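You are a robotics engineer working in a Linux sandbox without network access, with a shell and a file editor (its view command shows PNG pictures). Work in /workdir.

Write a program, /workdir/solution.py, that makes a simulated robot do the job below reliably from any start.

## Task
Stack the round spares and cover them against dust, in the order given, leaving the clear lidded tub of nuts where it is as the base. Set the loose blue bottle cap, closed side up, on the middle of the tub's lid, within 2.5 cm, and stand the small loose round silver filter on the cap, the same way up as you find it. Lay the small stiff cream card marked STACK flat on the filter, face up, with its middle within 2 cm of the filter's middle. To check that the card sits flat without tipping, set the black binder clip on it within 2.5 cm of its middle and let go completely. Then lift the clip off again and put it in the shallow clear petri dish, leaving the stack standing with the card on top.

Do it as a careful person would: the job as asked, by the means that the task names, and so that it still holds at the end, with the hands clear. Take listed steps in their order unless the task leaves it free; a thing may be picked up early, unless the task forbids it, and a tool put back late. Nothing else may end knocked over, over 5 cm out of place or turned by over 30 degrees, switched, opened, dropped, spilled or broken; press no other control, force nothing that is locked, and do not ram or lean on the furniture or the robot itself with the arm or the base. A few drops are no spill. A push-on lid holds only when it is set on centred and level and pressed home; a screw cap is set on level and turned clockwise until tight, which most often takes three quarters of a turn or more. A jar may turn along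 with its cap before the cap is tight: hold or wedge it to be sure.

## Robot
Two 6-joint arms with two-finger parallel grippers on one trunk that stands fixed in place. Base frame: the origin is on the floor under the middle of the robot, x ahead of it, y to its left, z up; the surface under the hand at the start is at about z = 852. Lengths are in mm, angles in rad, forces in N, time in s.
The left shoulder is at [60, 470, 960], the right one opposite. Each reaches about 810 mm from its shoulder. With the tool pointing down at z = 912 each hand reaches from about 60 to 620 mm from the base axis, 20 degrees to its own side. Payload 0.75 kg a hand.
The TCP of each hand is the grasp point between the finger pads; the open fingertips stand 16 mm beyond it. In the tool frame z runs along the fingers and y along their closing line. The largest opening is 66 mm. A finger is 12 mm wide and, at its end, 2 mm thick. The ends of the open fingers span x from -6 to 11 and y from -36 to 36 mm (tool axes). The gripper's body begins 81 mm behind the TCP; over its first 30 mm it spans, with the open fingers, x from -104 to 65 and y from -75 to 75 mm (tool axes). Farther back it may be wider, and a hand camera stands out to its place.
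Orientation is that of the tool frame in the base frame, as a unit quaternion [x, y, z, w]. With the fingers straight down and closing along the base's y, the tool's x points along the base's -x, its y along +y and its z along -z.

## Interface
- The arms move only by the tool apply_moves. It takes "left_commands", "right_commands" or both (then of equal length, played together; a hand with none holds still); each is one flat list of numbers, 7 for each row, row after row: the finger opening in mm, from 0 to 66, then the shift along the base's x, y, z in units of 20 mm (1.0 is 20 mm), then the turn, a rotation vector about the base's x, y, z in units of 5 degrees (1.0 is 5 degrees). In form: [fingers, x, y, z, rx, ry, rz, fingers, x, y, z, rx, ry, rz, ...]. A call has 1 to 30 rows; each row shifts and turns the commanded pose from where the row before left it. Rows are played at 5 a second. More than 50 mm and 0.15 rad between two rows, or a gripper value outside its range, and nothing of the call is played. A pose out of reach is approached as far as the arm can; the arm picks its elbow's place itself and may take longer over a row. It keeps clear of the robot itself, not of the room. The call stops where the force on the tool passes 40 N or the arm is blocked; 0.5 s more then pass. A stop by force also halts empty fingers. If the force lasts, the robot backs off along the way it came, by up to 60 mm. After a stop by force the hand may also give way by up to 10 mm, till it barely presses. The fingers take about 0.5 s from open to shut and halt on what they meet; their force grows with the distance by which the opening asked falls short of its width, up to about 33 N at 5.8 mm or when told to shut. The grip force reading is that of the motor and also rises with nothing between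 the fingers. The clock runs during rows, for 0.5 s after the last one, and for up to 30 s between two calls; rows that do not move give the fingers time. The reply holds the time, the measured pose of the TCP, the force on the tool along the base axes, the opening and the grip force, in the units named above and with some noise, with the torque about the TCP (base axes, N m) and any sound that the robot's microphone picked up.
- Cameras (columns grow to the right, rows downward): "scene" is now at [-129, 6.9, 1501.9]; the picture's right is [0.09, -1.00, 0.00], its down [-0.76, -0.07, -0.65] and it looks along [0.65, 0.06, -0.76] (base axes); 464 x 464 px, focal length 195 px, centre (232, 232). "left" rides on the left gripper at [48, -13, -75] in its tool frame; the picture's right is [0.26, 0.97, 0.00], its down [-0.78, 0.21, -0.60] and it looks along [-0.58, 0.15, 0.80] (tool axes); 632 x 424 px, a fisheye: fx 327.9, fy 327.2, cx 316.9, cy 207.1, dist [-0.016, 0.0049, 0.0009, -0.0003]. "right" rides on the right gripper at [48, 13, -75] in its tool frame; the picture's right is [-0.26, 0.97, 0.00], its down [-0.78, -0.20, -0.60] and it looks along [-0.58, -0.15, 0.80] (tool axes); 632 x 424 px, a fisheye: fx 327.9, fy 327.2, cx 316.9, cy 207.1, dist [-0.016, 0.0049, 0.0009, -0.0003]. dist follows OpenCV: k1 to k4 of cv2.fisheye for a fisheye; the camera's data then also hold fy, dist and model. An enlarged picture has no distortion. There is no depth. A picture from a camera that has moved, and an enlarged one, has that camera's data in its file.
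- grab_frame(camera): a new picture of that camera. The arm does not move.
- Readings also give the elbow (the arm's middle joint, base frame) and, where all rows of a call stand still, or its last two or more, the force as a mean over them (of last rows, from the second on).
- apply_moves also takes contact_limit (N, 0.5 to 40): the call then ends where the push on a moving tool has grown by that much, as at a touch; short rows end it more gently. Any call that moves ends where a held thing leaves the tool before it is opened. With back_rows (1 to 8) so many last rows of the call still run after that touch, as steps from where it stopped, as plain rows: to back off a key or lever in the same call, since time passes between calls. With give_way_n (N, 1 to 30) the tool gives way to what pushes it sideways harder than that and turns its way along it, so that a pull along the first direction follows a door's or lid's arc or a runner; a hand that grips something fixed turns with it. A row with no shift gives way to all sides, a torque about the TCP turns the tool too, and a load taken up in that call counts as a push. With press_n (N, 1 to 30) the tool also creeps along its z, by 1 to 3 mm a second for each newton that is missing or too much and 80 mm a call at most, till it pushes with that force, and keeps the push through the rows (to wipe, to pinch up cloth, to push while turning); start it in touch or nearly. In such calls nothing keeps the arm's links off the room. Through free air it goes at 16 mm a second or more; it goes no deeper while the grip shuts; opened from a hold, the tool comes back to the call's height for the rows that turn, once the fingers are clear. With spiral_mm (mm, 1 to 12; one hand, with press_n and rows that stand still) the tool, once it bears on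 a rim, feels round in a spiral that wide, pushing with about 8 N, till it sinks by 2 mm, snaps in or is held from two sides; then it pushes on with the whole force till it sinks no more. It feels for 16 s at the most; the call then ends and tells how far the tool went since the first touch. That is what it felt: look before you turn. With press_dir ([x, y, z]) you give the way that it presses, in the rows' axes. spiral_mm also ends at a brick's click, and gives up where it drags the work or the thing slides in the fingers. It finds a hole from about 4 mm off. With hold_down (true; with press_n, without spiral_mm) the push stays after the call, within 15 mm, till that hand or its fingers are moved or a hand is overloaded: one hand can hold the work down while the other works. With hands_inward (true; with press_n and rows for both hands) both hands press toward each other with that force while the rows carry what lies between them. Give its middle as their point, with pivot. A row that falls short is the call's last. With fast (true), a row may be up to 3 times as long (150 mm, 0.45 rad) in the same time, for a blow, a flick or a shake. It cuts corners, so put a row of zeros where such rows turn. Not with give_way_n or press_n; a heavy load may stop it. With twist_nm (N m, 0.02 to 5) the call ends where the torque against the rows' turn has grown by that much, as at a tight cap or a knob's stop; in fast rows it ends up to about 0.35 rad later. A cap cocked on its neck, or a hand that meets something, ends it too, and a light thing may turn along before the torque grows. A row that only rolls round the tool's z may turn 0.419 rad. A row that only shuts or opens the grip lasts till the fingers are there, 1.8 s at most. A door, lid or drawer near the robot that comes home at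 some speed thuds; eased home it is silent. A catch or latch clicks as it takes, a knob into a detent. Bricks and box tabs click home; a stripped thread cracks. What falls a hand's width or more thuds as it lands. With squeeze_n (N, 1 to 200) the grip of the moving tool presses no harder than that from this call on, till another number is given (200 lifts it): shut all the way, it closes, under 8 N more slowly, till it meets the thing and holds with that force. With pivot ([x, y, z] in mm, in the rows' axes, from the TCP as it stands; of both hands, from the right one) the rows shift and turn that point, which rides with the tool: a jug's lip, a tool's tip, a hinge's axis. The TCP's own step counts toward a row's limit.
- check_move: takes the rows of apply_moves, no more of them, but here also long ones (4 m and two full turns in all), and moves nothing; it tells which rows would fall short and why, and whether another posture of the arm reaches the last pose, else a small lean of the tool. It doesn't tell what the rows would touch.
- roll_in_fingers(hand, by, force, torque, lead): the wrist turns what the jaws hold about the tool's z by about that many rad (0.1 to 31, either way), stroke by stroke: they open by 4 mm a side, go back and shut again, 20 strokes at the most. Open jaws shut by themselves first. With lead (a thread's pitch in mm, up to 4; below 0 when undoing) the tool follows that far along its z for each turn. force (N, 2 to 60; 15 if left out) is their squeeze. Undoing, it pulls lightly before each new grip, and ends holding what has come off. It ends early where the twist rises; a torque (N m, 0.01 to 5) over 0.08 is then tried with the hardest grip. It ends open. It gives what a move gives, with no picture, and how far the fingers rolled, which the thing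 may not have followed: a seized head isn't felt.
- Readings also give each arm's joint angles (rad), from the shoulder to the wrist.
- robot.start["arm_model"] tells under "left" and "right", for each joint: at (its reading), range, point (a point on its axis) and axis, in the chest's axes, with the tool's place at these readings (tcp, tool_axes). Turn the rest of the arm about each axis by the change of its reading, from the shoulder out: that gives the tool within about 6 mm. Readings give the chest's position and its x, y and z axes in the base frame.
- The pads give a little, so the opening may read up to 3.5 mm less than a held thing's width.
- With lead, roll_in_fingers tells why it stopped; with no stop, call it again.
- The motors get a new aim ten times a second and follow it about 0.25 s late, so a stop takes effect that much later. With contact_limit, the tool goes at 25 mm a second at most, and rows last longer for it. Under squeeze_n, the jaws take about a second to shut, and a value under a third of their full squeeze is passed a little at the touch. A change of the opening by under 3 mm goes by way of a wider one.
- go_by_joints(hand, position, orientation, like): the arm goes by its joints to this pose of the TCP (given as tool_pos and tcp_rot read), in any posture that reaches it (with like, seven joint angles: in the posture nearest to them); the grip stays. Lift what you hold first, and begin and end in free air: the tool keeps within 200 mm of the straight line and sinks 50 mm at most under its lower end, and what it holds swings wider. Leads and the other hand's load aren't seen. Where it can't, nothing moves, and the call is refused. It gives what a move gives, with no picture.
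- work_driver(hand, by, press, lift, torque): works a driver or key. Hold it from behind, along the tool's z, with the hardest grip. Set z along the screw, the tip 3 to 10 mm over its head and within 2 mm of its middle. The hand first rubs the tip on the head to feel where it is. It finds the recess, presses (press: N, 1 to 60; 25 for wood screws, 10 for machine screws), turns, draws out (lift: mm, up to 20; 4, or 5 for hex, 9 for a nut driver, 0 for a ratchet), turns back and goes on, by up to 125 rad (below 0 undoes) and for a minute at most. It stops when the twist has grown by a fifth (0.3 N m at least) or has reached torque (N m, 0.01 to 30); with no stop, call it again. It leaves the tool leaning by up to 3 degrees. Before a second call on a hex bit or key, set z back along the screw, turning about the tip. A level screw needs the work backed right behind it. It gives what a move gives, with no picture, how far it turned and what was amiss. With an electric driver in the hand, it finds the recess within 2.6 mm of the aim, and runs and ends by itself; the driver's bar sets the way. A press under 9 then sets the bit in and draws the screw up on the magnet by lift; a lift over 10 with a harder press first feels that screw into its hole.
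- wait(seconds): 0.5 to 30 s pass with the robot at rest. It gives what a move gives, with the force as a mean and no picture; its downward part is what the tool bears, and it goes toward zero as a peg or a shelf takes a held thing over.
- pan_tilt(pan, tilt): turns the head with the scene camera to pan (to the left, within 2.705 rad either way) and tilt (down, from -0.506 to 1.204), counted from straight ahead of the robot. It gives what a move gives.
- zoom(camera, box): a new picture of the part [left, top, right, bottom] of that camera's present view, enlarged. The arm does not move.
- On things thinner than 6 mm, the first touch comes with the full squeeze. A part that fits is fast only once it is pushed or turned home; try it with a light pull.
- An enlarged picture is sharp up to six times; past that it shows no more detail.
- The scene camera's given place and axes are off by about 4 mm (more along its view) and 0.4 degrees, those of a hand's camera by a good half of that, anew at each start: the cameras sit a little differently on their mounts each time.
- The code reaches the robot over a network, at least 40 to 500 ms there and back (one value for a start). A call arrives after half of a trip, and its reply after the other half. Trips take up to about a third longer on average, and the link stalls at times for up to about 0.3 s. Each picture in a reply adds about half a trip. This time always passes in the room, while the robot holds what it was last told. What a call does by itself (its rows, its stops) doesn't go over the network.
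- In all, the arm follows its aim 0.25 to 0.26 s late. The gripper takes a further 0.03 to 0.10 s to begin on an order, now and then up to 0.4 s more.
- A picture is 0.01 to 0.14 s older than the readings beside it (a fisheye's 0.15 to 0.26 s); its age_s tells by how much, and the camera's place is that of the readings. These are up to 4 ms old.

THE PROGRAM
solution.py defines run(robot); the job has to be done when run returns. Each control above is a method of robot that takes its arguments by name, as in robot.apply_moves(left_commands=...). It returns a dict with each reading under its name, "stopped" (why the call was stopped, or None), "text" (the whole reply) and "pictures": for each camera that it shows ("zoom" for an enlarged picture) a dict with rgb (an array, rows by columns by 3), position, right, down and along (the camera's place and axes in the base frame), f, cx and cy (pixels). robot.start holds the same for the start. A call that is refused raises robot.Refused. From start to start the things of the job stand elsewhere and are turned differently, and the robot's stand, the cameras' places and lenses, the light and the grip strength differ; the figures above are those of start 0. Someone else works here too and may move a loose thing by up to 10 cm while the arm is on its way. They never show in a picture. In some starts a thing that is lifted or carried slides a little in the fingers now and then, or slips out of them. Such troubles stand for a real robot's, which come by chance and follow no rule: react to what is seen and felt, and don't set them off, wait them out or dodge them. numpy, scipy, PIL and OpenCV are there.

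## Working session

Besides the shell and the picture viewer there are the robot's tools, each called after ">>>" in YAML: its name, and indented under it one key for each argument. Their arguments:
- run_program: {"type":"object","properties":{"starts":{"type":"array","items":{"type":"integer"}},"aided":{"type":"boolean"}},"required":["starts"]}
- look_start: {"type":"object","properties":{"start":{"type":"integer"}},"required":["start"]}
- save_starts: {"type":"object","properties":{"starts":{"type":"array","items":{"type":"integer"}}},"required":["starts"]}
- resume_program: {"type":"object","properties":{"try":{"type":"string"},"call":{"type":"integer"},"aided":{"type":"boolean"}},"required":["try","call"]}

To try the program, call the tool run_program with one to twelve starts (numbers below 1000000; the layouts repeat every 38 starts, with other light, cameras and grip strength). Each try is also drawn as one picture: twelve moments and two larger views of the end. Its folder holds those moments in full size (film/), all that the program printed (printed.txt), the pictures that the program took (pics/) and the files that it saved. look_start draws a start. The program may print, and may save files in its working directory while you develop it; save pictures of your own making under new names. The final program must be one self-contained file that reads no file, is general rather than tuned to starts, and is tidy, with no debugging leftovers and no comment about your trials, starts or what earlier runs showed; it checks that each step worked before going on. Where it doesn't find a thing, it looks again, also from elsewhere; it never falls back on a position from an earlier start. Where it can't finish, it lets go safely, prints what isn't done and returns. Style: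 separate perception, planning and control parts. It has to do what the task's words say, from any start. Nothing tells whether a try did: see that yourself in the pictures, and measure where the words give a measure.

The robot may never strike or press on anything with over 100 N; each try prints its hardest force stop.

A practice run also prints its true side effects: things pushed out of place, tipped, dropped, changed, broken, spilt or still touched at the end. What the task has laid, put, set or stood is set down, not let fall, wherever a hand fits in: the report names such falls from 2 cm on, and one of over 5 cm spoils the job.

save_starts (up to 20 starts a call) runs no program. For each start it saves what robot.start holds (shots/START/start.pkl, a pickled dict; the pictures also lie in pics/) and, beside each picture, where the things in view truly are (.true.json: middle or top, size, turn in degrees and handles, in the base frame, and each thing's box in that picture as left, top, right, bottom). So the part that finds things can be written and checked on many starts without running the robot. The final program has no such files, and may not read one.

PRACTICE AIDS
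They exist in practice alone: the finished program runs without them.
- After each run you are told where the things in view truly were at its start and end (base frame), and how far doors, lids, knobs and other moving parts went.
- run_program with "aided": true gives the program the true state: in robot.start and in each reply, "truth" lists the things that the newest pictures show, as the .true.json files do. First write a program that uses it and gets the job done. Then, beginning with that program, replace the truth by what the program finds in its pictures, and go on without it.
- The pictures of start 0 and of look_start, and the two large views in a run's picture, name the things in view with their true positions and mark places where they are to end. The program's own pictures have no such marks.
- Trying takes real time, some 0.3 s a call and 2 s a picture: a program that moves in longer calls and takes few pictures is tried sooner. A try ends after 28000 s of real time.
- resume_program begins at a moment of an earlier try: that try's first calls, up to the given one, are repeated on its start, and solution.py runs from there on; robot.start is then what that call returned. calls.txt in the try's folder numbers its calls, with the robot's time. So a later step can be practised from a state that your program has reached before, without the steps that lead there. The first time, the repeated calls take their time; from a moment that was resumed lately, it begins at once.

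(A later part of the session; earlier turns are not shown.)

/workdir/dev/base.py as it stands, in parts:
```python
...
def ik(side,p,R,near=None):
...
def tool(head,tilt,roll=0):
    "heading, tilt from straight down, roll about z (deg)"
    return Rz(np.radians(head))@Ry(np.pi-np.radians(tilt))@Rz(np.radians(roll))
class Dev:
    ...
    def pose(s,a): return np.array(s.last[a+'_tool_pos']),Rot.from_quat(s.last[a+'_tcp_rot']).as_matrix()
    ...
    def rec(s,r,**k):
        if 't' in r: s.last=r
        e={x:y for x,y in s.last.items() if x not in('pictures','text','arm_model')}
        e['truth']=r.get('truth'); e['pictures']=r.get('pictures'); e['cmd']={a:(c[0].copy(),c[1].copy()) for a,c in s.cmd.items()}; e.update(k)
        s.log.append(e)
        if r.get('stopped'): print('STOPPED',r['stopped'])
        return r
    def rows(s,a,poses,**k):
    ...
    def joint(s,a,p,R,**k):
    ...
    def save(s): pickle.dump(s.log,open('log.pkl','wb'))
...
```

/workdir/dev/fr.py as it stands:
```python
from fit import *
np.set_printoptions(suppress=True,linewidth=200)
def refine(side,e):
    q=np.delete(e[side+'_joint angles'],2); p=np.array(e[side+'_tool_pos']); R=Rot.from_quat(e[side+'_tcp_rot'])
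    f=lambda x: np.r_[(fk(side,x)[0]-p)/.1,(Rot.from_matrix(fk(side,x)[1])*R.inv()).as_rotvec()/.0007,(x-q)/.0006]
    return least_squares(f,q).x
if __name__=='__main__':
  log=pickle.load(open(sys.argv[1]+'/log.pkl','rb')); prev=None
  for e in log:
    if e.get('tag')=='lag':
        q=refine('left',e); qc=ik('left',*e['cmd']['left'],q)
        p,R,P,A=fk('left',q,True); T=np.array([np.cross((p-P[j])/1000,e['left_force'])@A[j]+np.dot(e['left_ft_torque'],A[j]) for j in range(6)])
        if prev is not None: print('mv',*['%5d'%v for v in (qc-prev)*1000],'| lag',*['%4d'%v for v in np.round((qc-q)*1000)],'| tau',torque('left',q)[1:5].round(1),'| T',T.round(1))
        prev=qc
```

```bash
cd /workdir/dev; python3 fr.py ../runs/005_start0;  python3 fr.py ../runs/005_start12 | sed -n '29,41p'
```

```text
mv    33   -31  -125    91   123     0 | lag    0  -32  -10    2    0    0 | tau [ 5.5  5.1 -0.   0.1] | T [-0.4  2.1  1.2 -0.4 -1.   0. ]
mv   -99   -88     3   -91  -109   -18 | lag   -4  -30   -7   -1   -9   -2 | tau [4.8 5.2 0.  0.2] | T [ 0.6  1.2 -0.8  0.5 -0.8  0.1]
mv    92   102    20   113    96   112 | lag   -1    1   -4    3    1   -1 | tau [ 5.3  5.1 -0.   0.1] | T [-0.3 -0.9 -0.3 -0.2  0.1  0. ]
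mv  -101   -98    78    -5   -94     3 | lag   -4  -29    2    2   -5    2 | tau [ 4.9  5.2 -0.   0.2] | T [ 0.2  0.1 -4.2  0.2 -2.4  0. ]
mv    10   116  -104   -93   108   -13 | lag    3    3  -15   -3    5    1 | tau [5.5 5.1 0.  0.1] | T [-0.4  0.7  3.9 -0.1  1.7 -0. ]
mv    95  -102    93    -6   -27   -65 | lag    4  -28    0   -1   -5   -2 | tau [4.9 5.1 0.  0.1] | T [-0.2  0.2 -4.  -0.4 -2.2 -0. ]
mv   -23   106    12    11    17   100 | lag   -1   -2    0    0    0    0 | tau [ 5.5  5.   0.  -0. ] | T [ 0.2 -0.7 -0.1  0.1  0.2 -0. ]
mv     4     3    -4     4     4    -3 | lag    2   -2   -4    1    0    0 | tau [ 5.5  5.   0.  -0. ] | T [-0.1 -0.2  1.5 -0.1  0.7  0. ]
mv     3     3    -3     3     4    -4 | lag    5   -2   -8    1    3   -2 | tau [ 5.5  5.   0.  -0. ] | T [-0.3 -0.3  2.6 -0.2  1.8  0.1]
mv     3     4    -4     3     4    -4 | lag    4   -3   -8    1    1   -1 | tau [ 5.6  5.   0.  -0. ] | T [-0.3  0.5  3.9 -0.1  1.6  0. ]
mv   -12   -11    12   -12   -12    12 | lag   -2  -16    1   -5   -2    8 | tau [ 5.6  5.   0.  -0. ] | T [ 0.6 -0.6 -2.7  0.4 -0.8 -0. ]
mv   -11   -11    11   -11   -11    12 | lag   -4  -27    2   -4   -1    7 | tau [ 5.6  5.   0.1 -0. ] | T [ 0.2  0.1 -3.5  0.1 -1.8 -0. ]
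mv   -12   -12    11   -12   -11    11 | lag   -2  -32    1   -4   -3    3 | tau [ 5.5  5.   0.1 -0. ] | T [ 0.6  0.1 -4.1  0.4 -2.2  0. ]
mv   -73   172  -454   129  -558  -163 | lag   -1   -9   -1    0   -8   -3 | tau [ 7.3  5.5 -0.1  0.7] | T [ 0.6 -0.4  1.4  0.1  1.5 -0.1]
mv     0    -4    11     0    13   119 | lag    1  -13    4    1   -1   -2 | tau [ 7.3  5.5 -0.   0.7] | T [-0.9 -1.9 -2.8 -0.2 -1.6  0. ]
mv   111   128   126   -31   103  -124 | lag    2   -6    8    2   -4   -8 | tau [ 8.2  5.4 -0.   0.4] | T [-0.1 -2.5 -1.7  0.  -0.3  0. ]
mv  -126    -2  -108   -87  -116    -1 | lag    1  -11    0   -8  -14    4 | tau [8.4 5.6 0.  0.6] | T [0.3 0.5 2.6 0.3 1.9 0.1]
mv    93  -125    71   111    -2   134 | lag    5  -43   10    1   -9    9 | tau [ 7.6  5.6 -0.   0.6] | T [-0.5 -0.2 -5.1 -0.1 -3.8 -0. ]
mv   -74    11   -99    -7    90  -106 | lag   -2  -32   -6   -2   -4   -2 | tau [ 7.5  5.5 -0.1  0.6] | T [ 0.7  1.4 -0.8  0.3 -1.1  0.1]
mv     2   100    16  -114   -92    -1 | lag    2   -4    4   -5   -8    5 | tau [8.2 5.6 0.  0.6] | T [ 0.3 -2.4 -1.9  0.1 -0.3  0.1]
mv   -26   -98     0   116   116    77 | lag    0  -38    2   -1   -4    4 | tau [ 7.6  5.5 -0.   0.6] | T [-0.3  1.2 -1.4 -0.  -1.8 -0. ]
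mv     4     4    -4     3     3    -3 | lag    4  -33   -2   -3   -2   -2 | tau [ 7.6  5.5 -0.   0.6] | T [-0.4  0.3 -2.4 -0.1 -2.   0. ]
mv     4     3    -4     4     4    -4 | lag    1  -29   -5    2   -4   -6 | tau [ 7.6  5.5 -0.   0.6] | T [-1.1  1.5  0.8 -0.4 -0.2 -0. ]
mv     4     4    -3     3     3    -4 | lag    4  -24   -4   -2   -6    0 | tau [ 7.6  5.5 -0.1  0.6] | T [ 0.   1.9  2.4 -0.1  0.8  0. ]
mv   -12   -12    11   -11   -11    11 | lag    0  -34   -1   -5   -4    4 | tau [ 7.6  5.5 -0.   0.6] | T [ 0.3 -0.9 -5.3  0.3 -3.6 -0. ]
mv   -11   -12    12   -12   -12    12 | lag    0  -39    1   -6   -7    5 | tau [ 7.5  5.5 -0.   0.6] | T [ 0.1  0.5 -3.4  0.2 -2.9 -0. ]
mv   -12   -12    12   -11   -12    11 | lag   -2  -35   -3   -3   -2    1 | tau [ 7.4  5.5 -0.   0.6] | T [ 0.4 -0.2 -4.3  0.3 -3.1  0. ]
mv   109   547  -643    -3  -261   -85 | lag    3  -13    4   -5  -19    2 | tau [11.3  5.5 -0.   0.8] | T [0.  2.1 5.6 0.1 5.2 0.1]
mv  -130    81   127   -62     0    80 | lag   -2   -5   -1   -2   -6    4 | tau [11.9  5.7  0.   0.7] | T [-0.2 -2.  -0.5 -0.1  0.2 -0. ]
mv    25   -75  -129    97     5    -3 | lag    3  -58   11    0  -18    0 | tau [11.7  5.6 -0.   0.8] | T [-0.5  0.5 -3.4 -0.2 -3.9 -0. ]
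mv   107   103   121  -133  -117  -103 | lag    1  -11    4    1  -14   -3 | tau [12.1  5.7  0.   0.8] | T [-1.1 -0.5  1.4 -0.2  1.5  0. ]
mv    -8    -3   -20    22   133     7 | lag   -2  -16   -6   -2    0    3 | tau [12.1  5.7  0.   0.7] | T [ 0.6  0.9  2.1  0.1  1.5 -0.1]
mv    -5   -25    32    -7   -36   113 | lag   -3  -40   -2   -4   -5    5 | tau [12.1  5.7  0.   0.7] | T [ 0.5 -1.2 -4.2  0.1 -3.5  0. ]
mv   -13    23   -31   105    23  -129 | lag   -3  -18   -8    2   -4   -5 | tau [12.1  5.7 -0.   0.7] | T [1.  2.6 4.7 0.2 3.5 0. ]
mv   -74  -102    -5  -112   -20   114 | lag   -3  -48   -1   -1   -7    4 | tau [11.7  5.7  0.   0.8] | T [ 0.4 -0.1 -3.6  0.1 -3.4  0. ]
mv     4     3    -3     3     3    -3 | lag    1  -43   -6    1   -1   -2 | tau [11.7  5.7  0.   0.8] | T [-0.6 -0.3 -3.6 -0.1 -3.3  0. ]
mv     3     4    -4     4     4    -4 | lag    3  -39    5    1  -13   -2 | tau [11.6  5.7  0.   0.8] | T [-0.6  1.  -0.2 -0.1 -0.7  0. ]
mv     4     4    -4     3     4    -3 | lag    3  -34    2    0   -8   -3 | tau [11.6  5.7  0.   0.8] | T [-0.5 -1.5 -3.7 -0.1 -2.9  0. ]
mv   -12   -12    12   -11   -12    11 | lag   -2  -46   13   -8  -16    6 | tau [11.6  5.7  0.   0.8] | T [ 0.1 -0.4 -2.8  0.1 -2.5  0. ]
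mv   -12   -12    12   -12   -12    12 | lag    1  -56   17  -13  -19    9 | tau [11.6  5.7  0.   0.8] | T [ 1.1 -0.3 -4.4  0.1 -4.2 -0. ]
mv   -11   -12    12   -12   -12    12 | lag   -3  -58   12   -3  -15   -1 | tau [11.6  5.7  0.1  0.8] | T [ 0.9  1.  -3.1  0.2 -3.5  0. ]
mv   433   175   242 -1780 -1445   153 | lag  150   53   90 -766 -516  199 | tau [12.2  5.9 -0.1  0.4] | T [ 0.7 -2.3 -1.4 -0.1 -0.1 -0.1]
mv    -3   -23    93   -15   -83  -126 | lag  173   69  -55 -1038 -400  448 | tau [11.9  5.8 -0.3  0.6] | T [ 2.7  7.2  1.3 -0.1  0.6  0. ]
mv  -119   -92  -127    85   -18     0 | lag  150 -106  324  253 -474 -884 | tau [12.3  5.8 -0.2 -0.4] | T [ 4.  -8.3 -4.2  0.3 -0.5  0. ]
mv   118   -16   102    26    23   105 | lag  156   10  118  490 -487 -1076 | tau [11.7  5.9 -0.2 -0.6] | T [-3.2  7.2  2.9 -0.1  0.   0. ]
mv    -9   131   -66    -5   -16  -104 | lag  155   91   16 -772 -466  169 | tau [12.   5.9 -0.2  0.5] | T [ 0.7 -2.7 -1.5 -0.  -0.2 -0.1]
mv    -2  -111    85   -23   107    31 | lag  157  -17  149 -1002 -462  417 | tau [12.   5.9 -0.1  0.6] | T [-1.6 -0.3  0.1 -0.1  0.1 -0.1]
mv  -102   109  -120    29   -93   -39 | lag  141  -41  229    4 -493 -616 | tau [12.7  5.9 -0.2 -0.2] | T [ 2.8 -9.2 -4.9  0.2 -0.2  0. ]
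mv   124   -13     4    -5    88   129 | lag  175  -31  169 1171 -427 -1723 | tau [12.6  5.9 -0.1 -0.9] | T [-1.3  5.4  2.4 -0.  -0.6  0. ]
mv     4     3    -4     3     3    -3 | lag  174  -24  168 1224 -425 -1860 | tau [12.6  5.9 -0.1 -0.9] | T [-13.    5.3   2.8   3.8  -0.6   4. ]
mv     4     4    -4     3     4    -3 | lag  176  -19  164 1227 -421 -1868 | tau [12.6  5.9 -0.1 -0.9] | T [-13.6   5.8   3.3   4.   -0.9   4.2]
mv     3     4    -3     4     3    -4 | lag  177  -15  160 1230 -427 -1847 | tau [12.6  5.9 -0.1 -0.9] | T [-8.6  3.2  1.4  2.9 -0.3  3. ]
mv   -12   -12    12   -12   -11    12 | lag  167  -25  171 1222 -429 -1861 | tau [12.6  5.9 -0.1 -0.9] | T [-14.    5.3   2.7   3.9  -0.4   4.1]
mv   -12   -11    11   -12   -12    12 | lag  168  -37  182 1096 -434 -1650 | tau [12.6  5.9 -0.1 -0.9] | T [-3.5  5.2  0.8 -0.2  0.3 -0.1]
mv   -11   -12    12   -11   -11    11 | lag  168  -45  193 1047 -426 -1600 | tau [12.5  5.9 -0.1 -0.9] | T [-5.6  5.4  0.1 -0.2  0.8 -0. ]
mv  -130    81   127   -62     0    80 | lag    1  -12   16   -7  -19    9 | tau [11.9  5.7  0.   0.7] | T [ 0.2 -3.9 -2.9  0.1 -1.   0. ]
mv    25   -75  -129    97     5    -3 | lag    5  -53    1   -1  -10    1 | tau [11.6  5.6 -0.   0.8] | T [-1.2  4.5  2.7 -0.5  0.6 -0. ]
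mv   107   103   121  -133  -117  -103 | lag    7  -18   17   -9  -22    6 | tau [12.2  5.7  0.   0.8] | T [-0.6  0.   1.9  0.   1.8  0.1]
mv    -8    -3   -20    22   133     7 | lag   -1  -23  -10    1   -6   -1 | tau [12.1  5.7  0.   0.7] | T [ 0.3  3.   4.4 -0.   2.9 -0.1]
mv    -5   -25    32    -7   -36   113 | lag   -2  -48    7   -4  -14    6 | tau [12.1  5.7  0.   0.7] | T [-0.1  3.9  2.3  0.   0.5 -0. ]
mv   -13    23   -31   105    23  -129 | lag   -2  -24   -1    2  -10   -8 | tau [12.1  5.7 -0.   0.7] | T [ 0.3 -0.2 -0.6  0.  -0.3  0. ]
mv   -74  -102    -5  -112   -20   114 | lag    0  -52    2   -3   -7    2 | tau [11.7  5.7  0.   0.8] | T [ 1.   1.4 -1.7  0.3 -2.3 -0. ]
mv     4     3    -3     3     3    -3 | lag    4  -47    6   -6  -12    1 | tau [11.7  5.7  0.   0.8] | T [-0.   1.6 -0.5 -0.1 -1.2 -0. ]
mv     3     4    -4     4     4    -4 | lag    4  -42    1   -2  -10    0 | tau [11.7  5.7  0.   0.8] | T [-0.2  4.3  3.9  0.1  1.8  0.1]
mv     4     4    -4     3     4    -3 | lag    4  -37    9   -5  -15   -1 | tau [11.6  5.7  0.   0.8] | T [-0.7  1.2  0.9 -0.2  0.3 -0. ]
mv   -12   -12    12   -11   -12    11 | lag    0  -49   12  -11  -16    7 | tau [11.7  5.7  0.   0.8] | T [ 1.3 -2.1 -6.1  0.2 -5.1 -0. ]
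mv   -12   -12    12   -12   -12    12 | lag   -2  -53   10    1  -13   -4 | tau [11.6  5.7  0.1  0.8] | T [ 0.9 -1.5 -6.   0.2 -5.2  0. ]
mv   -11   -12    12   -12   -12    12 | lag   -2  -58   16   -8  -15    9 | tau [11.6  5.7  0.1  0.8] | T [ 0.2  0.4 -3.2  0.1 -3.2  0. ]
```

```bash
cd /workdir; cat >> dev/base.py <<'E'
def sync(D,a,p,R,like=None):
    k={} if like is None else {'like':[float(x) for x in np.insert(like,2,0)]}
    r=D.r.go_by_joints(hand=a,position=[float(x) for x in p],orientation=[float(x) for x in Rot.from_matrix(R).as_quat()],**k); D.cmd[a]=(np.array(p,float),R); D.rec(r); return r
E
cat > solution.py <<'E'
import sys; sys.path.insert(0,'/workdir/dev')
from base import *
from fr import refine
def run(robot):
    D=Dev(robot)
    sync(D,'left',[330,250,1200],tool(-40,20))
    sync(D,'right',[250,-420,1250],tool(10,20))
    def show(n):
        e=D.last; q=refine('left',e); qc=ik('left',*D.cmd['left'],q)
        print(n.ljust(6),'%.1f'%e['t'],'pos',D.pose('left')[0],'err',(D.pose('left')[0]-D.cmd['left'][0]).round(1),'q',*['%5d'%v for v in q*1000],'lag',*['%4d'%v for v in np.round((qc-q)*1000)],e['left_force'])
    p=np.array([620,120,1130.]); R=tool(-32,50)
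    D.joint('left',p,R); show('arr')
    for i in range(4): D.rows('left',[(p,R)]); show('zero')
    for i in range(3): D.rec(robot.wait(seconds=2)); show('wait')
    for i in range(14): p=p-[0,0,3]; D.rows('left',[(p,R)]*2); show('down3')
    for i in range(3): D.rows('left',[(p,R)]*8); show('zero8')
    for i in range(8): p=p-[0,0,1]; D.rows('left',[(p,R)]*2); show('down1')
    for i in range(8): p=p+[1,0,0]; D.rows('left',[(p,R)]*2); show('x1')
    for i in range(4): p=p+[1,0,0]; sync(D,'left',p,R); show('gbj')
    D.save()
E
```

```text
(no output)
```

>>> run_program:
  starts: [0]
  aided: true

```text
start 0: the program ran to its end; ended at 65 s after 47 calls; force stops 0; side effects: none; picture: runs/006_start0/film.png
truly, at the start (base frame, mm): cap middle [600.0, 250.0, 865.0], turned -90.0 degrees; tub lid middle [581.0, 148.0, 973.0], turned 81.0 degrees; spare filter middle [495.0, 333.0, 863.0], turned -175.0 degrees; sample card middle [420.0, -205.0, 918.0], turned -90.0 degrees; binder clip middle [483.0, -32.0, 858.0], turned 76.0 degrees; weighing dish top [333.0, 158.0, 856.0], turned -134.0 degrees; petri dish middle [333.0, 158.0, 859.0], turned -134.0 degrees; box of nitrile gloves middle [420.0, -270.0, 885.0], turned -90.0 degrees; clip jaw middle [483.0, -31.0, 864.0], turned to -0.0 degrees (shut 0.0, open 35.0); tub of tube nuts middle [581.0, 148.0, 911.0], turned 81.0 degrees; mains connector middle [554.0, -61.0, 860.0], turned 0.0 degrees; result slip middle [547.0, -290.0, 852.0], its own corners [[522.0, -210.0, 852.0], [522.0, -370.0, 852.0], [572.0, -370.0, 853.0], [572.0, -210.0, 852.0]], 100% lying open; tool drawer middle [443.0, 220.0, 719.0], slid to 0.0 (shut 0.0, open 360.0); pen middle [587.0, -300.0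, 857.0], turned -90.0 degrees
truly, at the end (base frame, mm): cap middle [600.0, 250.0, 865.0], turned -90.0 degrees; tub lid middle [581.0, 148.0, 973.0], turned 81.0 degrees; spare filter middle [495.0, 333.0, 863.0], turned -175.0 degrees; sample card middle [420.0, -205.0, 918.0], turned -90.0 degrees; binder clip middle [483.0, -32.0, 858.0], turned 76.0 degrees; weighing dish top [333.0, 158.0, 856.0], turned -134.0 degrees; tub of tube nuts middle [581.0, 148.0, 911.0], turned 81.0 degrees; mains connector middle [554.0, -61.0, 860.0], turned 0.0 degrees; clip jaw middle [483.0, -31.0, 864.0], turned to -0.0 degrees (shut 0.0, open 35.0); calibration record middle [662.0, -97.0, 852.0], its own corners [[588.0, 8.0, 852.0], [588.0, -202.0, 852.0], [736.0, -202.0, 852.0], [736.0, 8.0, 853.0]], 100% lying open; mains lead middle [851.0, -37.0, 862.0]; petri dish middle [333.0, 158.0, 859.0], turned -134.0 degrees; vent sample canister middle [730.0, 442.0, 920.0], turned 90.0 degrees; tool drawer middle [443.0, 220.0, 719.0], slid to 0.0 (shut 0.0, open 360.0); left toolbox latch middle [582.0, -389.0, 991.0], turned to -0.0 degrees (shut 0.0, open 100.0); box of nitrile gloves middle [420.0, -270.0, 885.0], turned -90.0 degrees
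truly, parts that move: clip jaw turns from 0 (shut) to 35 (open) degrees: -0 at the start, -0 to -0 on the way, -0 at the end; tool drawer slides from 0 (shut) to 360 (open) mm: 0 at the start, 0 to 0 on the way, 0 at the end; left toolbox latch turns from 0 (shut) to 100 (open) degrees: -0 at the start, -0 to -0 on the way, -0 at the end
0  -43    2   -3   -8    5 [17.6, -11.6, 5.3]
down1  48.2 pos [ 623.1  117.6 1055.1] err [  3.1  -2.4 -27.9] q   558   596   920     3   799    -4 lag    0  -43    4   -4   -9    5 [19.0, -12.1, 6.4]
down1  49.4 pos [ 622.9  117.8 1053.5] err [  2.9  -2.2 -28.5] q   558   595   927     3   794    -4 lag    0  -42    1   -4   -7    5 [19.2, -12.2, 5.6]
down1  50.6 pos [ 622.9  117.8 1053.3] err [  2.9  -2.2 -27.7] q   558   594   929     3   792    -4 lag    0  -42    3   -4   -9    5 [19.9, -11.6, 5.2]
down1  51.8 pos [ 623.   117.7 1052.2] err [  3.   -2.3 -27.8] q   558   594   933     3   787    -4 lag    0  -42    3   -4   -7    5 [19.2, -12.3, 6.1]
x1     53.0 pos [ 623.   117.8 1052.2] err [  2.   -2.2 -27.8] q   558   594   934     3   787    -4 lag   -1  -38   -5   -3   -5    3 [6.9, -5.0, -0.4]
x1     54.1 pos [ 623.   117.7 1052.6] err [  1.   -2.3 -27.4] q   558   594   933     5   786    -6 lag   -2  -33  -11   -3   -1    4 [-6.7, 2.8, -6.7]
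x1     55.3 pos [ 623.5  117.9 1055. ] err [  0.5  -2.1 -25. ] q   556   593   929     7   786    -8 lag   -1  -29  -14   -4    2    5 [-9.8, 5.5, -7.3]
x1     56.5 pos [ 623.9  117.7 1058. ] err [ -0.1  -2.3 -22. ] q   556   593   921     7   790    -9 lag   -2  -24  -13   -3    1    4 [-11.8, 5.3, -7.3]
x1     57.7 pos [ 624.5  117.8 1058.9] err [ -0.5  -2.2 -21.1] q   556   594   917     6   791    -9 lag   -3  -21  -17   -2    3    3 [-11.8, 6.8, -6.3]
x1     58.9 pos [ 625.5  118.3 1062.2] err [ -0.5  -1.7 -17.8] q   554   594   908     9   795   -12 lag   -2  -17  -15   -3    2    4 [-15.2, 8.6, -7.6]
x1     60.1 pos [ 626.1  118.9 1064.6] err [ -0.9  -1.1 -15.4] q   552   594   902    10   798   -15 lag   -1  -12  -16   -3    2    5 [-17.7, 9.8, -6.4]
x1     61.3 pos [ 626.6  118.6 1067.6] err [ -1.4  -1.4 -12.4] q   552   594   894    10   801   -15 lag   -2   -8  -16   -2    3    4 [-20.7, 11.6, -7.8]
gbj    62.3 pos [ 627.5  118.5 1070.3] err [-1.5 -1.5 -9.7] q   551   597   883    12   806   -16 lag   -3   -6  -13   -2    1    4 [-20.9, 12.2, -7.5]
gbj    63.3 pos [ 628.   118.8 1070.1] err [-2.  -1.2 -9.9] q   551   599   880    12   808   -16 lag   -3   -4  -17   -1    2    3 [-22.1, 13.0, -8.4]
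gbj    64.3 pos [ 629.5  118.8 1070.3] err [-1.5 -1.2 -9.7] q   549   605   869    13   812   -18 lag   -2   -5  -14   -2    1    4 [-22.2, 13.0, -8.4]
gbj    65.3 pos [ 630.6  118.7 1070.3] err [-1.4 -1.3 -9.7] q   548   611   858    15   817   -20 lag   -2   -7  -11   -3    0    4 [-22.7, 12.6, -8.2]
```

```bash
cd /workdir; head -30 runs/006_start0/printed.txt
```

```text
arr    6.0 pos [ 617.8  118.7 1117.7] err [ -2.2  -1.3 -12.3] q   561   605   704     1   985     0 lag   -3    0  -29   -1    3    0 [-21.7, 12.0, -8.9]
zero   7.0 pos [ 618.1  118.8 1117.9] err [ -1.9  -1.2 -12.1] q   561   605   702     2   985    -1 lag   -3   -1  -27   -2    2    2 [-19.9, 11.4, -7.6]
zero   8.0 pos [ 618.2  118.8 1118.1] err [ -1.8  -1.2 -11.9] q   561   606   702     2   985    -1 lag   -2   -1  -27   -2    2    2 [-18.2, 11.4, -6.6]
zero   9.0 pos [ 618.1  118.9 1118.2] err [ -1.9  -1.1 -11.8] q   560   605   702     2   985    -1 lag   -2   -1  -27   -2    3    1 [-18.3, 10.0, -6.0]
zero   10.0 pos [ 618.3  118.9 1118.2] err [ -1.7  -1.1 -11.8] q   560   606   702     1   984    -1 lag   -2   -1  -27   -2    4    2 [-16.2, 8.2, -7.0]
wait   12.8 pos [ 618.6  118.9 1118.3] err [ -1.4  -1.1 -11.7] q   560   607   700     1   984    -1 lag   -2   -2  -25   -2    3    2 [-13.0, 7.7, -4.0]
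wait   15.6 pos [ 618.9  118.9 1118.3] err [ -1.1  -1.1 -11.7] q   560   608   698     1   984    -1 lag   -2   -3  -23   -2    3    2 [-11.3, 7.5, -3.2]
wait   18.4 pos [ 619.2  118.9 1118.2] err [ -0.8  -1.1 -11.8] q   560   608   698     2   983    -1 lag   -1   -4  -23   -2    4    2 [-11.1, 6.0, -2.8]
down3  19.5 pos [ 620.2  118.4 1117.6] err [ 0.2 -1.6 -9.4] q   559   609   702     3   975    -2 lag   -1   -9   -6   -4   -2    3 [3.8, -2.9, 7.0]
down3  20.7 pos [ 620.6  118.2 1111. ] err [  0.6  -1.8 -13. ] q   559   608   722     3   962    -2 lag   -1  -14   -7   -3   -4    3 [7.9, -7.1, 7.0]
down3  21.9 pos [ 621.3  118.  1108.3] err [  1.3  -2.  -12.7] q   559   609   731     3   952    -3 lag   -1  -20    4   -3   -8    4 [7.9, -5.6, 7.8]
down3  23.1 pos [ 621.9  117.8 1100.8] err [  1.9  -2.2 -17.2] q   559   608   753     3   937    -3 lag   -1  -24   -1   -3   -6    4 [10.1, -6.8, 7.1]
down3  24.3 pos [ 622.   117.6 1097.6] err [  2.   -2.4 -17.4] q   559   607   765     3   927    -3 lag   -1  -27    4   -3   -9    4 [12.7, -8.5, 7.5]
down3  25.5 pos [ 622.5  117.5 1090.3] err [  2.5  -2.5 -21.7] q   559   607   788     3   910    -3 lag    0  -30   -2   -3   -6    4 [15.1, -9.7, 8.4]
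down3  26.7 pos [ 622.7  117.2 1085.8] err [  2.7  -2.8 -23.2] q   559   607   803     3   898    -4 lag   -1  -34    0   -4   -6    5 [16.5, -10.2, 8.3]
down3  27.9 pos [ 622.8  117.2 1082.4] err [  2.8  -2.8 -23.6] q   559   606   815     3   888    -4 lag    0  -36    3   -4   -9    5 [16.3, -10.2, 6.8]
down3  29.1 pos [ 623.1  117.1 1076.9] err [  3.1  -2.9 -26.1] q   558   605   833     3   874    -3 lag    0  -38    1   -4   -6    4 [19.3, -12.5, 7.4]
down3  30.3 pos [ 623.   117.3 1073.2] err [  3.   -2.7 -26.8] q   558   605   844     3   865    -4 lag    0  -41    4   -4  -10    5 [18.8, -11.9, 6.8]
down3  31.5 pos [ 623.2  117.4 1068.7] err [  3.2  -2.6 -28.3] q   558   604   860     3   852    -4 lag    0  -42    3   -4   -9    5 [20.0, -13.0, 7.3]
down3  32.6 pos [ 623.2  117.7 1062.9] err [  3.2  -2.3 -31.1] q   558   603   880     3   838    -4 lag    0  -43   -3   -4   -6    5 [21.8, -15.0, 6.4]
down3  33.9 pos [ 623.5  117.5 1062.4] err [  3.5  -2.5 -28.6] q   558   602   884     3   831    -4 lag    0  -45    5   -4  -11    5 [20.7, -13.3, 6.7]
down3  35.0 pos [ 623.   117.4 1056.5] err [  3.   -2.6 -31.5] q   558   602   902     3   817    -4 lag    0  -46    0   -4   -9    4 [13.1, -8.6, 2.2]
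zero8  37.4 pos [ 623.   117.7 1057.2] err [  3.   -2.3 -30.8] q   558   601   902     3   817    -4 lag    0  -45    0   -4   -8    5 [10.8, -7.2, 1.2]
zero8  39.8 pos [ 622.9  117.8 1057.8] err [  2.9  -2.2 -30.2] q   558   600   903     3   817    -4 lag    0  -44    0   -3   -8    5 [11.7, -6.9, 1.0]
zero8  42.2 pos [ 623.1  117.7 1058.4] err [  3.1  -2.3 -29.6] q   558   599   903     3   816    -4 lag    0  -43    0   -3   -7    5 [10.0, -6.8, 0.3]
down1  43.4 pos [ 623.3  117.6 1058.8] err [  3.3  -2.4 -28.2] q   558   598   903     3   814    -4 lag    0  -43    4   -4   -9    5 [18.1, -11.3, 5.3]
down1  44.6 pos [ 623.3  117.5 1059.3] err [  3.3  -2.5 -26.7] q   558   598   903     3   812    -4 lag    0  -43    8   -4  -11    5 [19.0, -11.1, 6.0]
down1  45.8 pos [ 623.3  117.4 1057.9] err [  3.3  -2.6 -27.1] q   558   597   910     3   806    -4 lag    0  -43    5   -4   -8    5 [18.8, -12.3, 6.2]
down1  47.0 pos [ 623.1  117.6 1055.6] err [  3.1  -2.4 -28.4] q   558   597   917     3   802    -4 lag    0  -43    2   -3   -8    5 [17.6, -11.6, 5.3]
down1  48.2 pos [ 623.1  117.6 1055.1] err [  3.1  -2.4 -27.9] q   558   596   920     3   799    -4 lag    0  -43    4   -4   -9    5 [19.0, -12.1, 6.4]
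```

```bash
cd /workdir; df -h . | tail -1; python3 - <<'E'
import pickle,numpy as np
np.set_printoptions(suppress=True,linewidth=200)
for s in [0,1,2,3,7,19,53]:
    d=pickle.load(open(f'shots/{s}/start.pkl','rb'))
    for a in('left','right'):
        m=d['arm_model'][a]; R=np.array(m['tool_axes']).T; t=np.array(m['tcp'])+[0,0,960]; p=d['pictures'][a]
        print(s,a,((p['position']-t)@R).round(1),(p['along']@R).round(3),(p['right']@R).round(3),p['f'],p['fy'],p['cx'],p['cy'],p['dist'],p['rgb'].shape, d['pictures']['scene']['rgb'].shape)
E
```

```text
/dev/vda        252G  1.6G   80G   2% /
0 left [ 48.1 -12.5 -75.3] [-0.577  0.153  0.802] [ 0.256  0.967 -0.   ] 327.9 327.2 316.9 207.1 [-0.016   0.0049  0.0009 -0.0003] (424, 632, 3) (464, 464, 3)
0 right [ 48.1  12.5 -73.7] [-0.577 -0.153  0.803] [-0.256  0.967  0.   ] 327.9 327.2 316.9 207.1 [-0.016   0.0049  0.0009 -0.0003] (424, 632, 3) (464, 464, 3)
1 left [ 47.5 -13.3 -75.2] [-0.577  0.152  0.802] [0.256 0.967 0.001] 327.9 327.2 316.9 207.1 [-0.016   0.0049  0.0009 -0.0003] (424, 632, 3) (464, 464, 3)
1 right [ 47.9  12.2 -73.8] [-0.577 -0.153  0.802] [-0.256  0.967  0.   ] 327.9 327.2 316.9 207.1 [-0.016   0.0049  0.0009 -0.0003] (424, 632, 3) (464, 464, 3)
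2 left [ 47.4 -12.4 -75.3] [-0.577  0.155  0.802] [ 0.258  0.966 -0.001] 327.9 327.2 316.9 207.1 [-0.016   0.0049  0.0009 -0.0003] (424, 632, 3) (464, 464, 3)
2 right [ 47.7  12.9 -73.9] [-0.578 -0.151  0.802] [-0.255  0.967 -0.001] 327.9 327.2 316.9 207.1 [-0.016   0.0049  0.0009 -0.0003] (424, 632, 3) (464, 464, 3)
3 left [ 47.7 -13.1 -75. ] [-0.576  0.15   0.803] [0.255 0.967 0.002] 327.9 327.2 316.9 207.1 [-0.016   0.0049  0.0009 -0.0003] (424, 632, 3) (464, 464, 3)
3 right [ 47.8  12.3 -73.6] [-0.576 -0.155  0.803] [-0.257  0.966  0.002] 327.9 327.2 316.9 207.1 [-0.016   0.0049  0.0009 -0.0003] (424, 632, 3) (464, 464, 3)
7 left [ 47.6 -12.2 -75.1] [-0.576  0.154  0.803] [ 0.256  0.967 -0.001] 327.9 327.2 316.9 207.1 [-0.016   0.0049  0.0009 -0.0003] (424, 632, 3) (464, 464, 3)
7 right [ 47.6  13.  -73.5] [-0.577 -0.152  0.803] [-0.256  0.967 -0.001] 327.9 327.2 316.9 207.1 [-0.016   0.0049  0.0009 -0.0003] (424, 632, 3) (464, 464, 3)
19 left [ 47.8 -13.1 -75. ] [-0.577  0.152  0.803] [0.256 0.967 0.001] 327.9 327.2 316.9 207.1 [-0.016   0.0049  0.0009 -0.0003] (424, 632, 3) (464, 464, 3)
19 right [ 47.8  12.1 -73.5] [-0.577 -0.154  0.802] [-0.256  0.967  0.001] 327.9 327.2 316.9 207.1 [-0.016   0.0049  0.0009 -0.0003] (424, 632, 3) (464, 464, 3)
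53 left [ 47.4 -13.3 -75.1] [-0.575  0.154  0.803] [ 0.257  0.967 -0.001] 327.9 327.2 316.9 207.1 [-0.016   0.0049  0.0009 -0.0003] (424, 632, 3) (464, 464, 3)
53 right [ 47.7  12.  -73.7] [-0.575 -0.152  0.804] [-0.255  0.967 -0.   ] 327.9 327.2 316.9 207.1 [-0.016   0.0049  0.0009 -0.0003] (424, 632, 3) (464, 464, 3)
```

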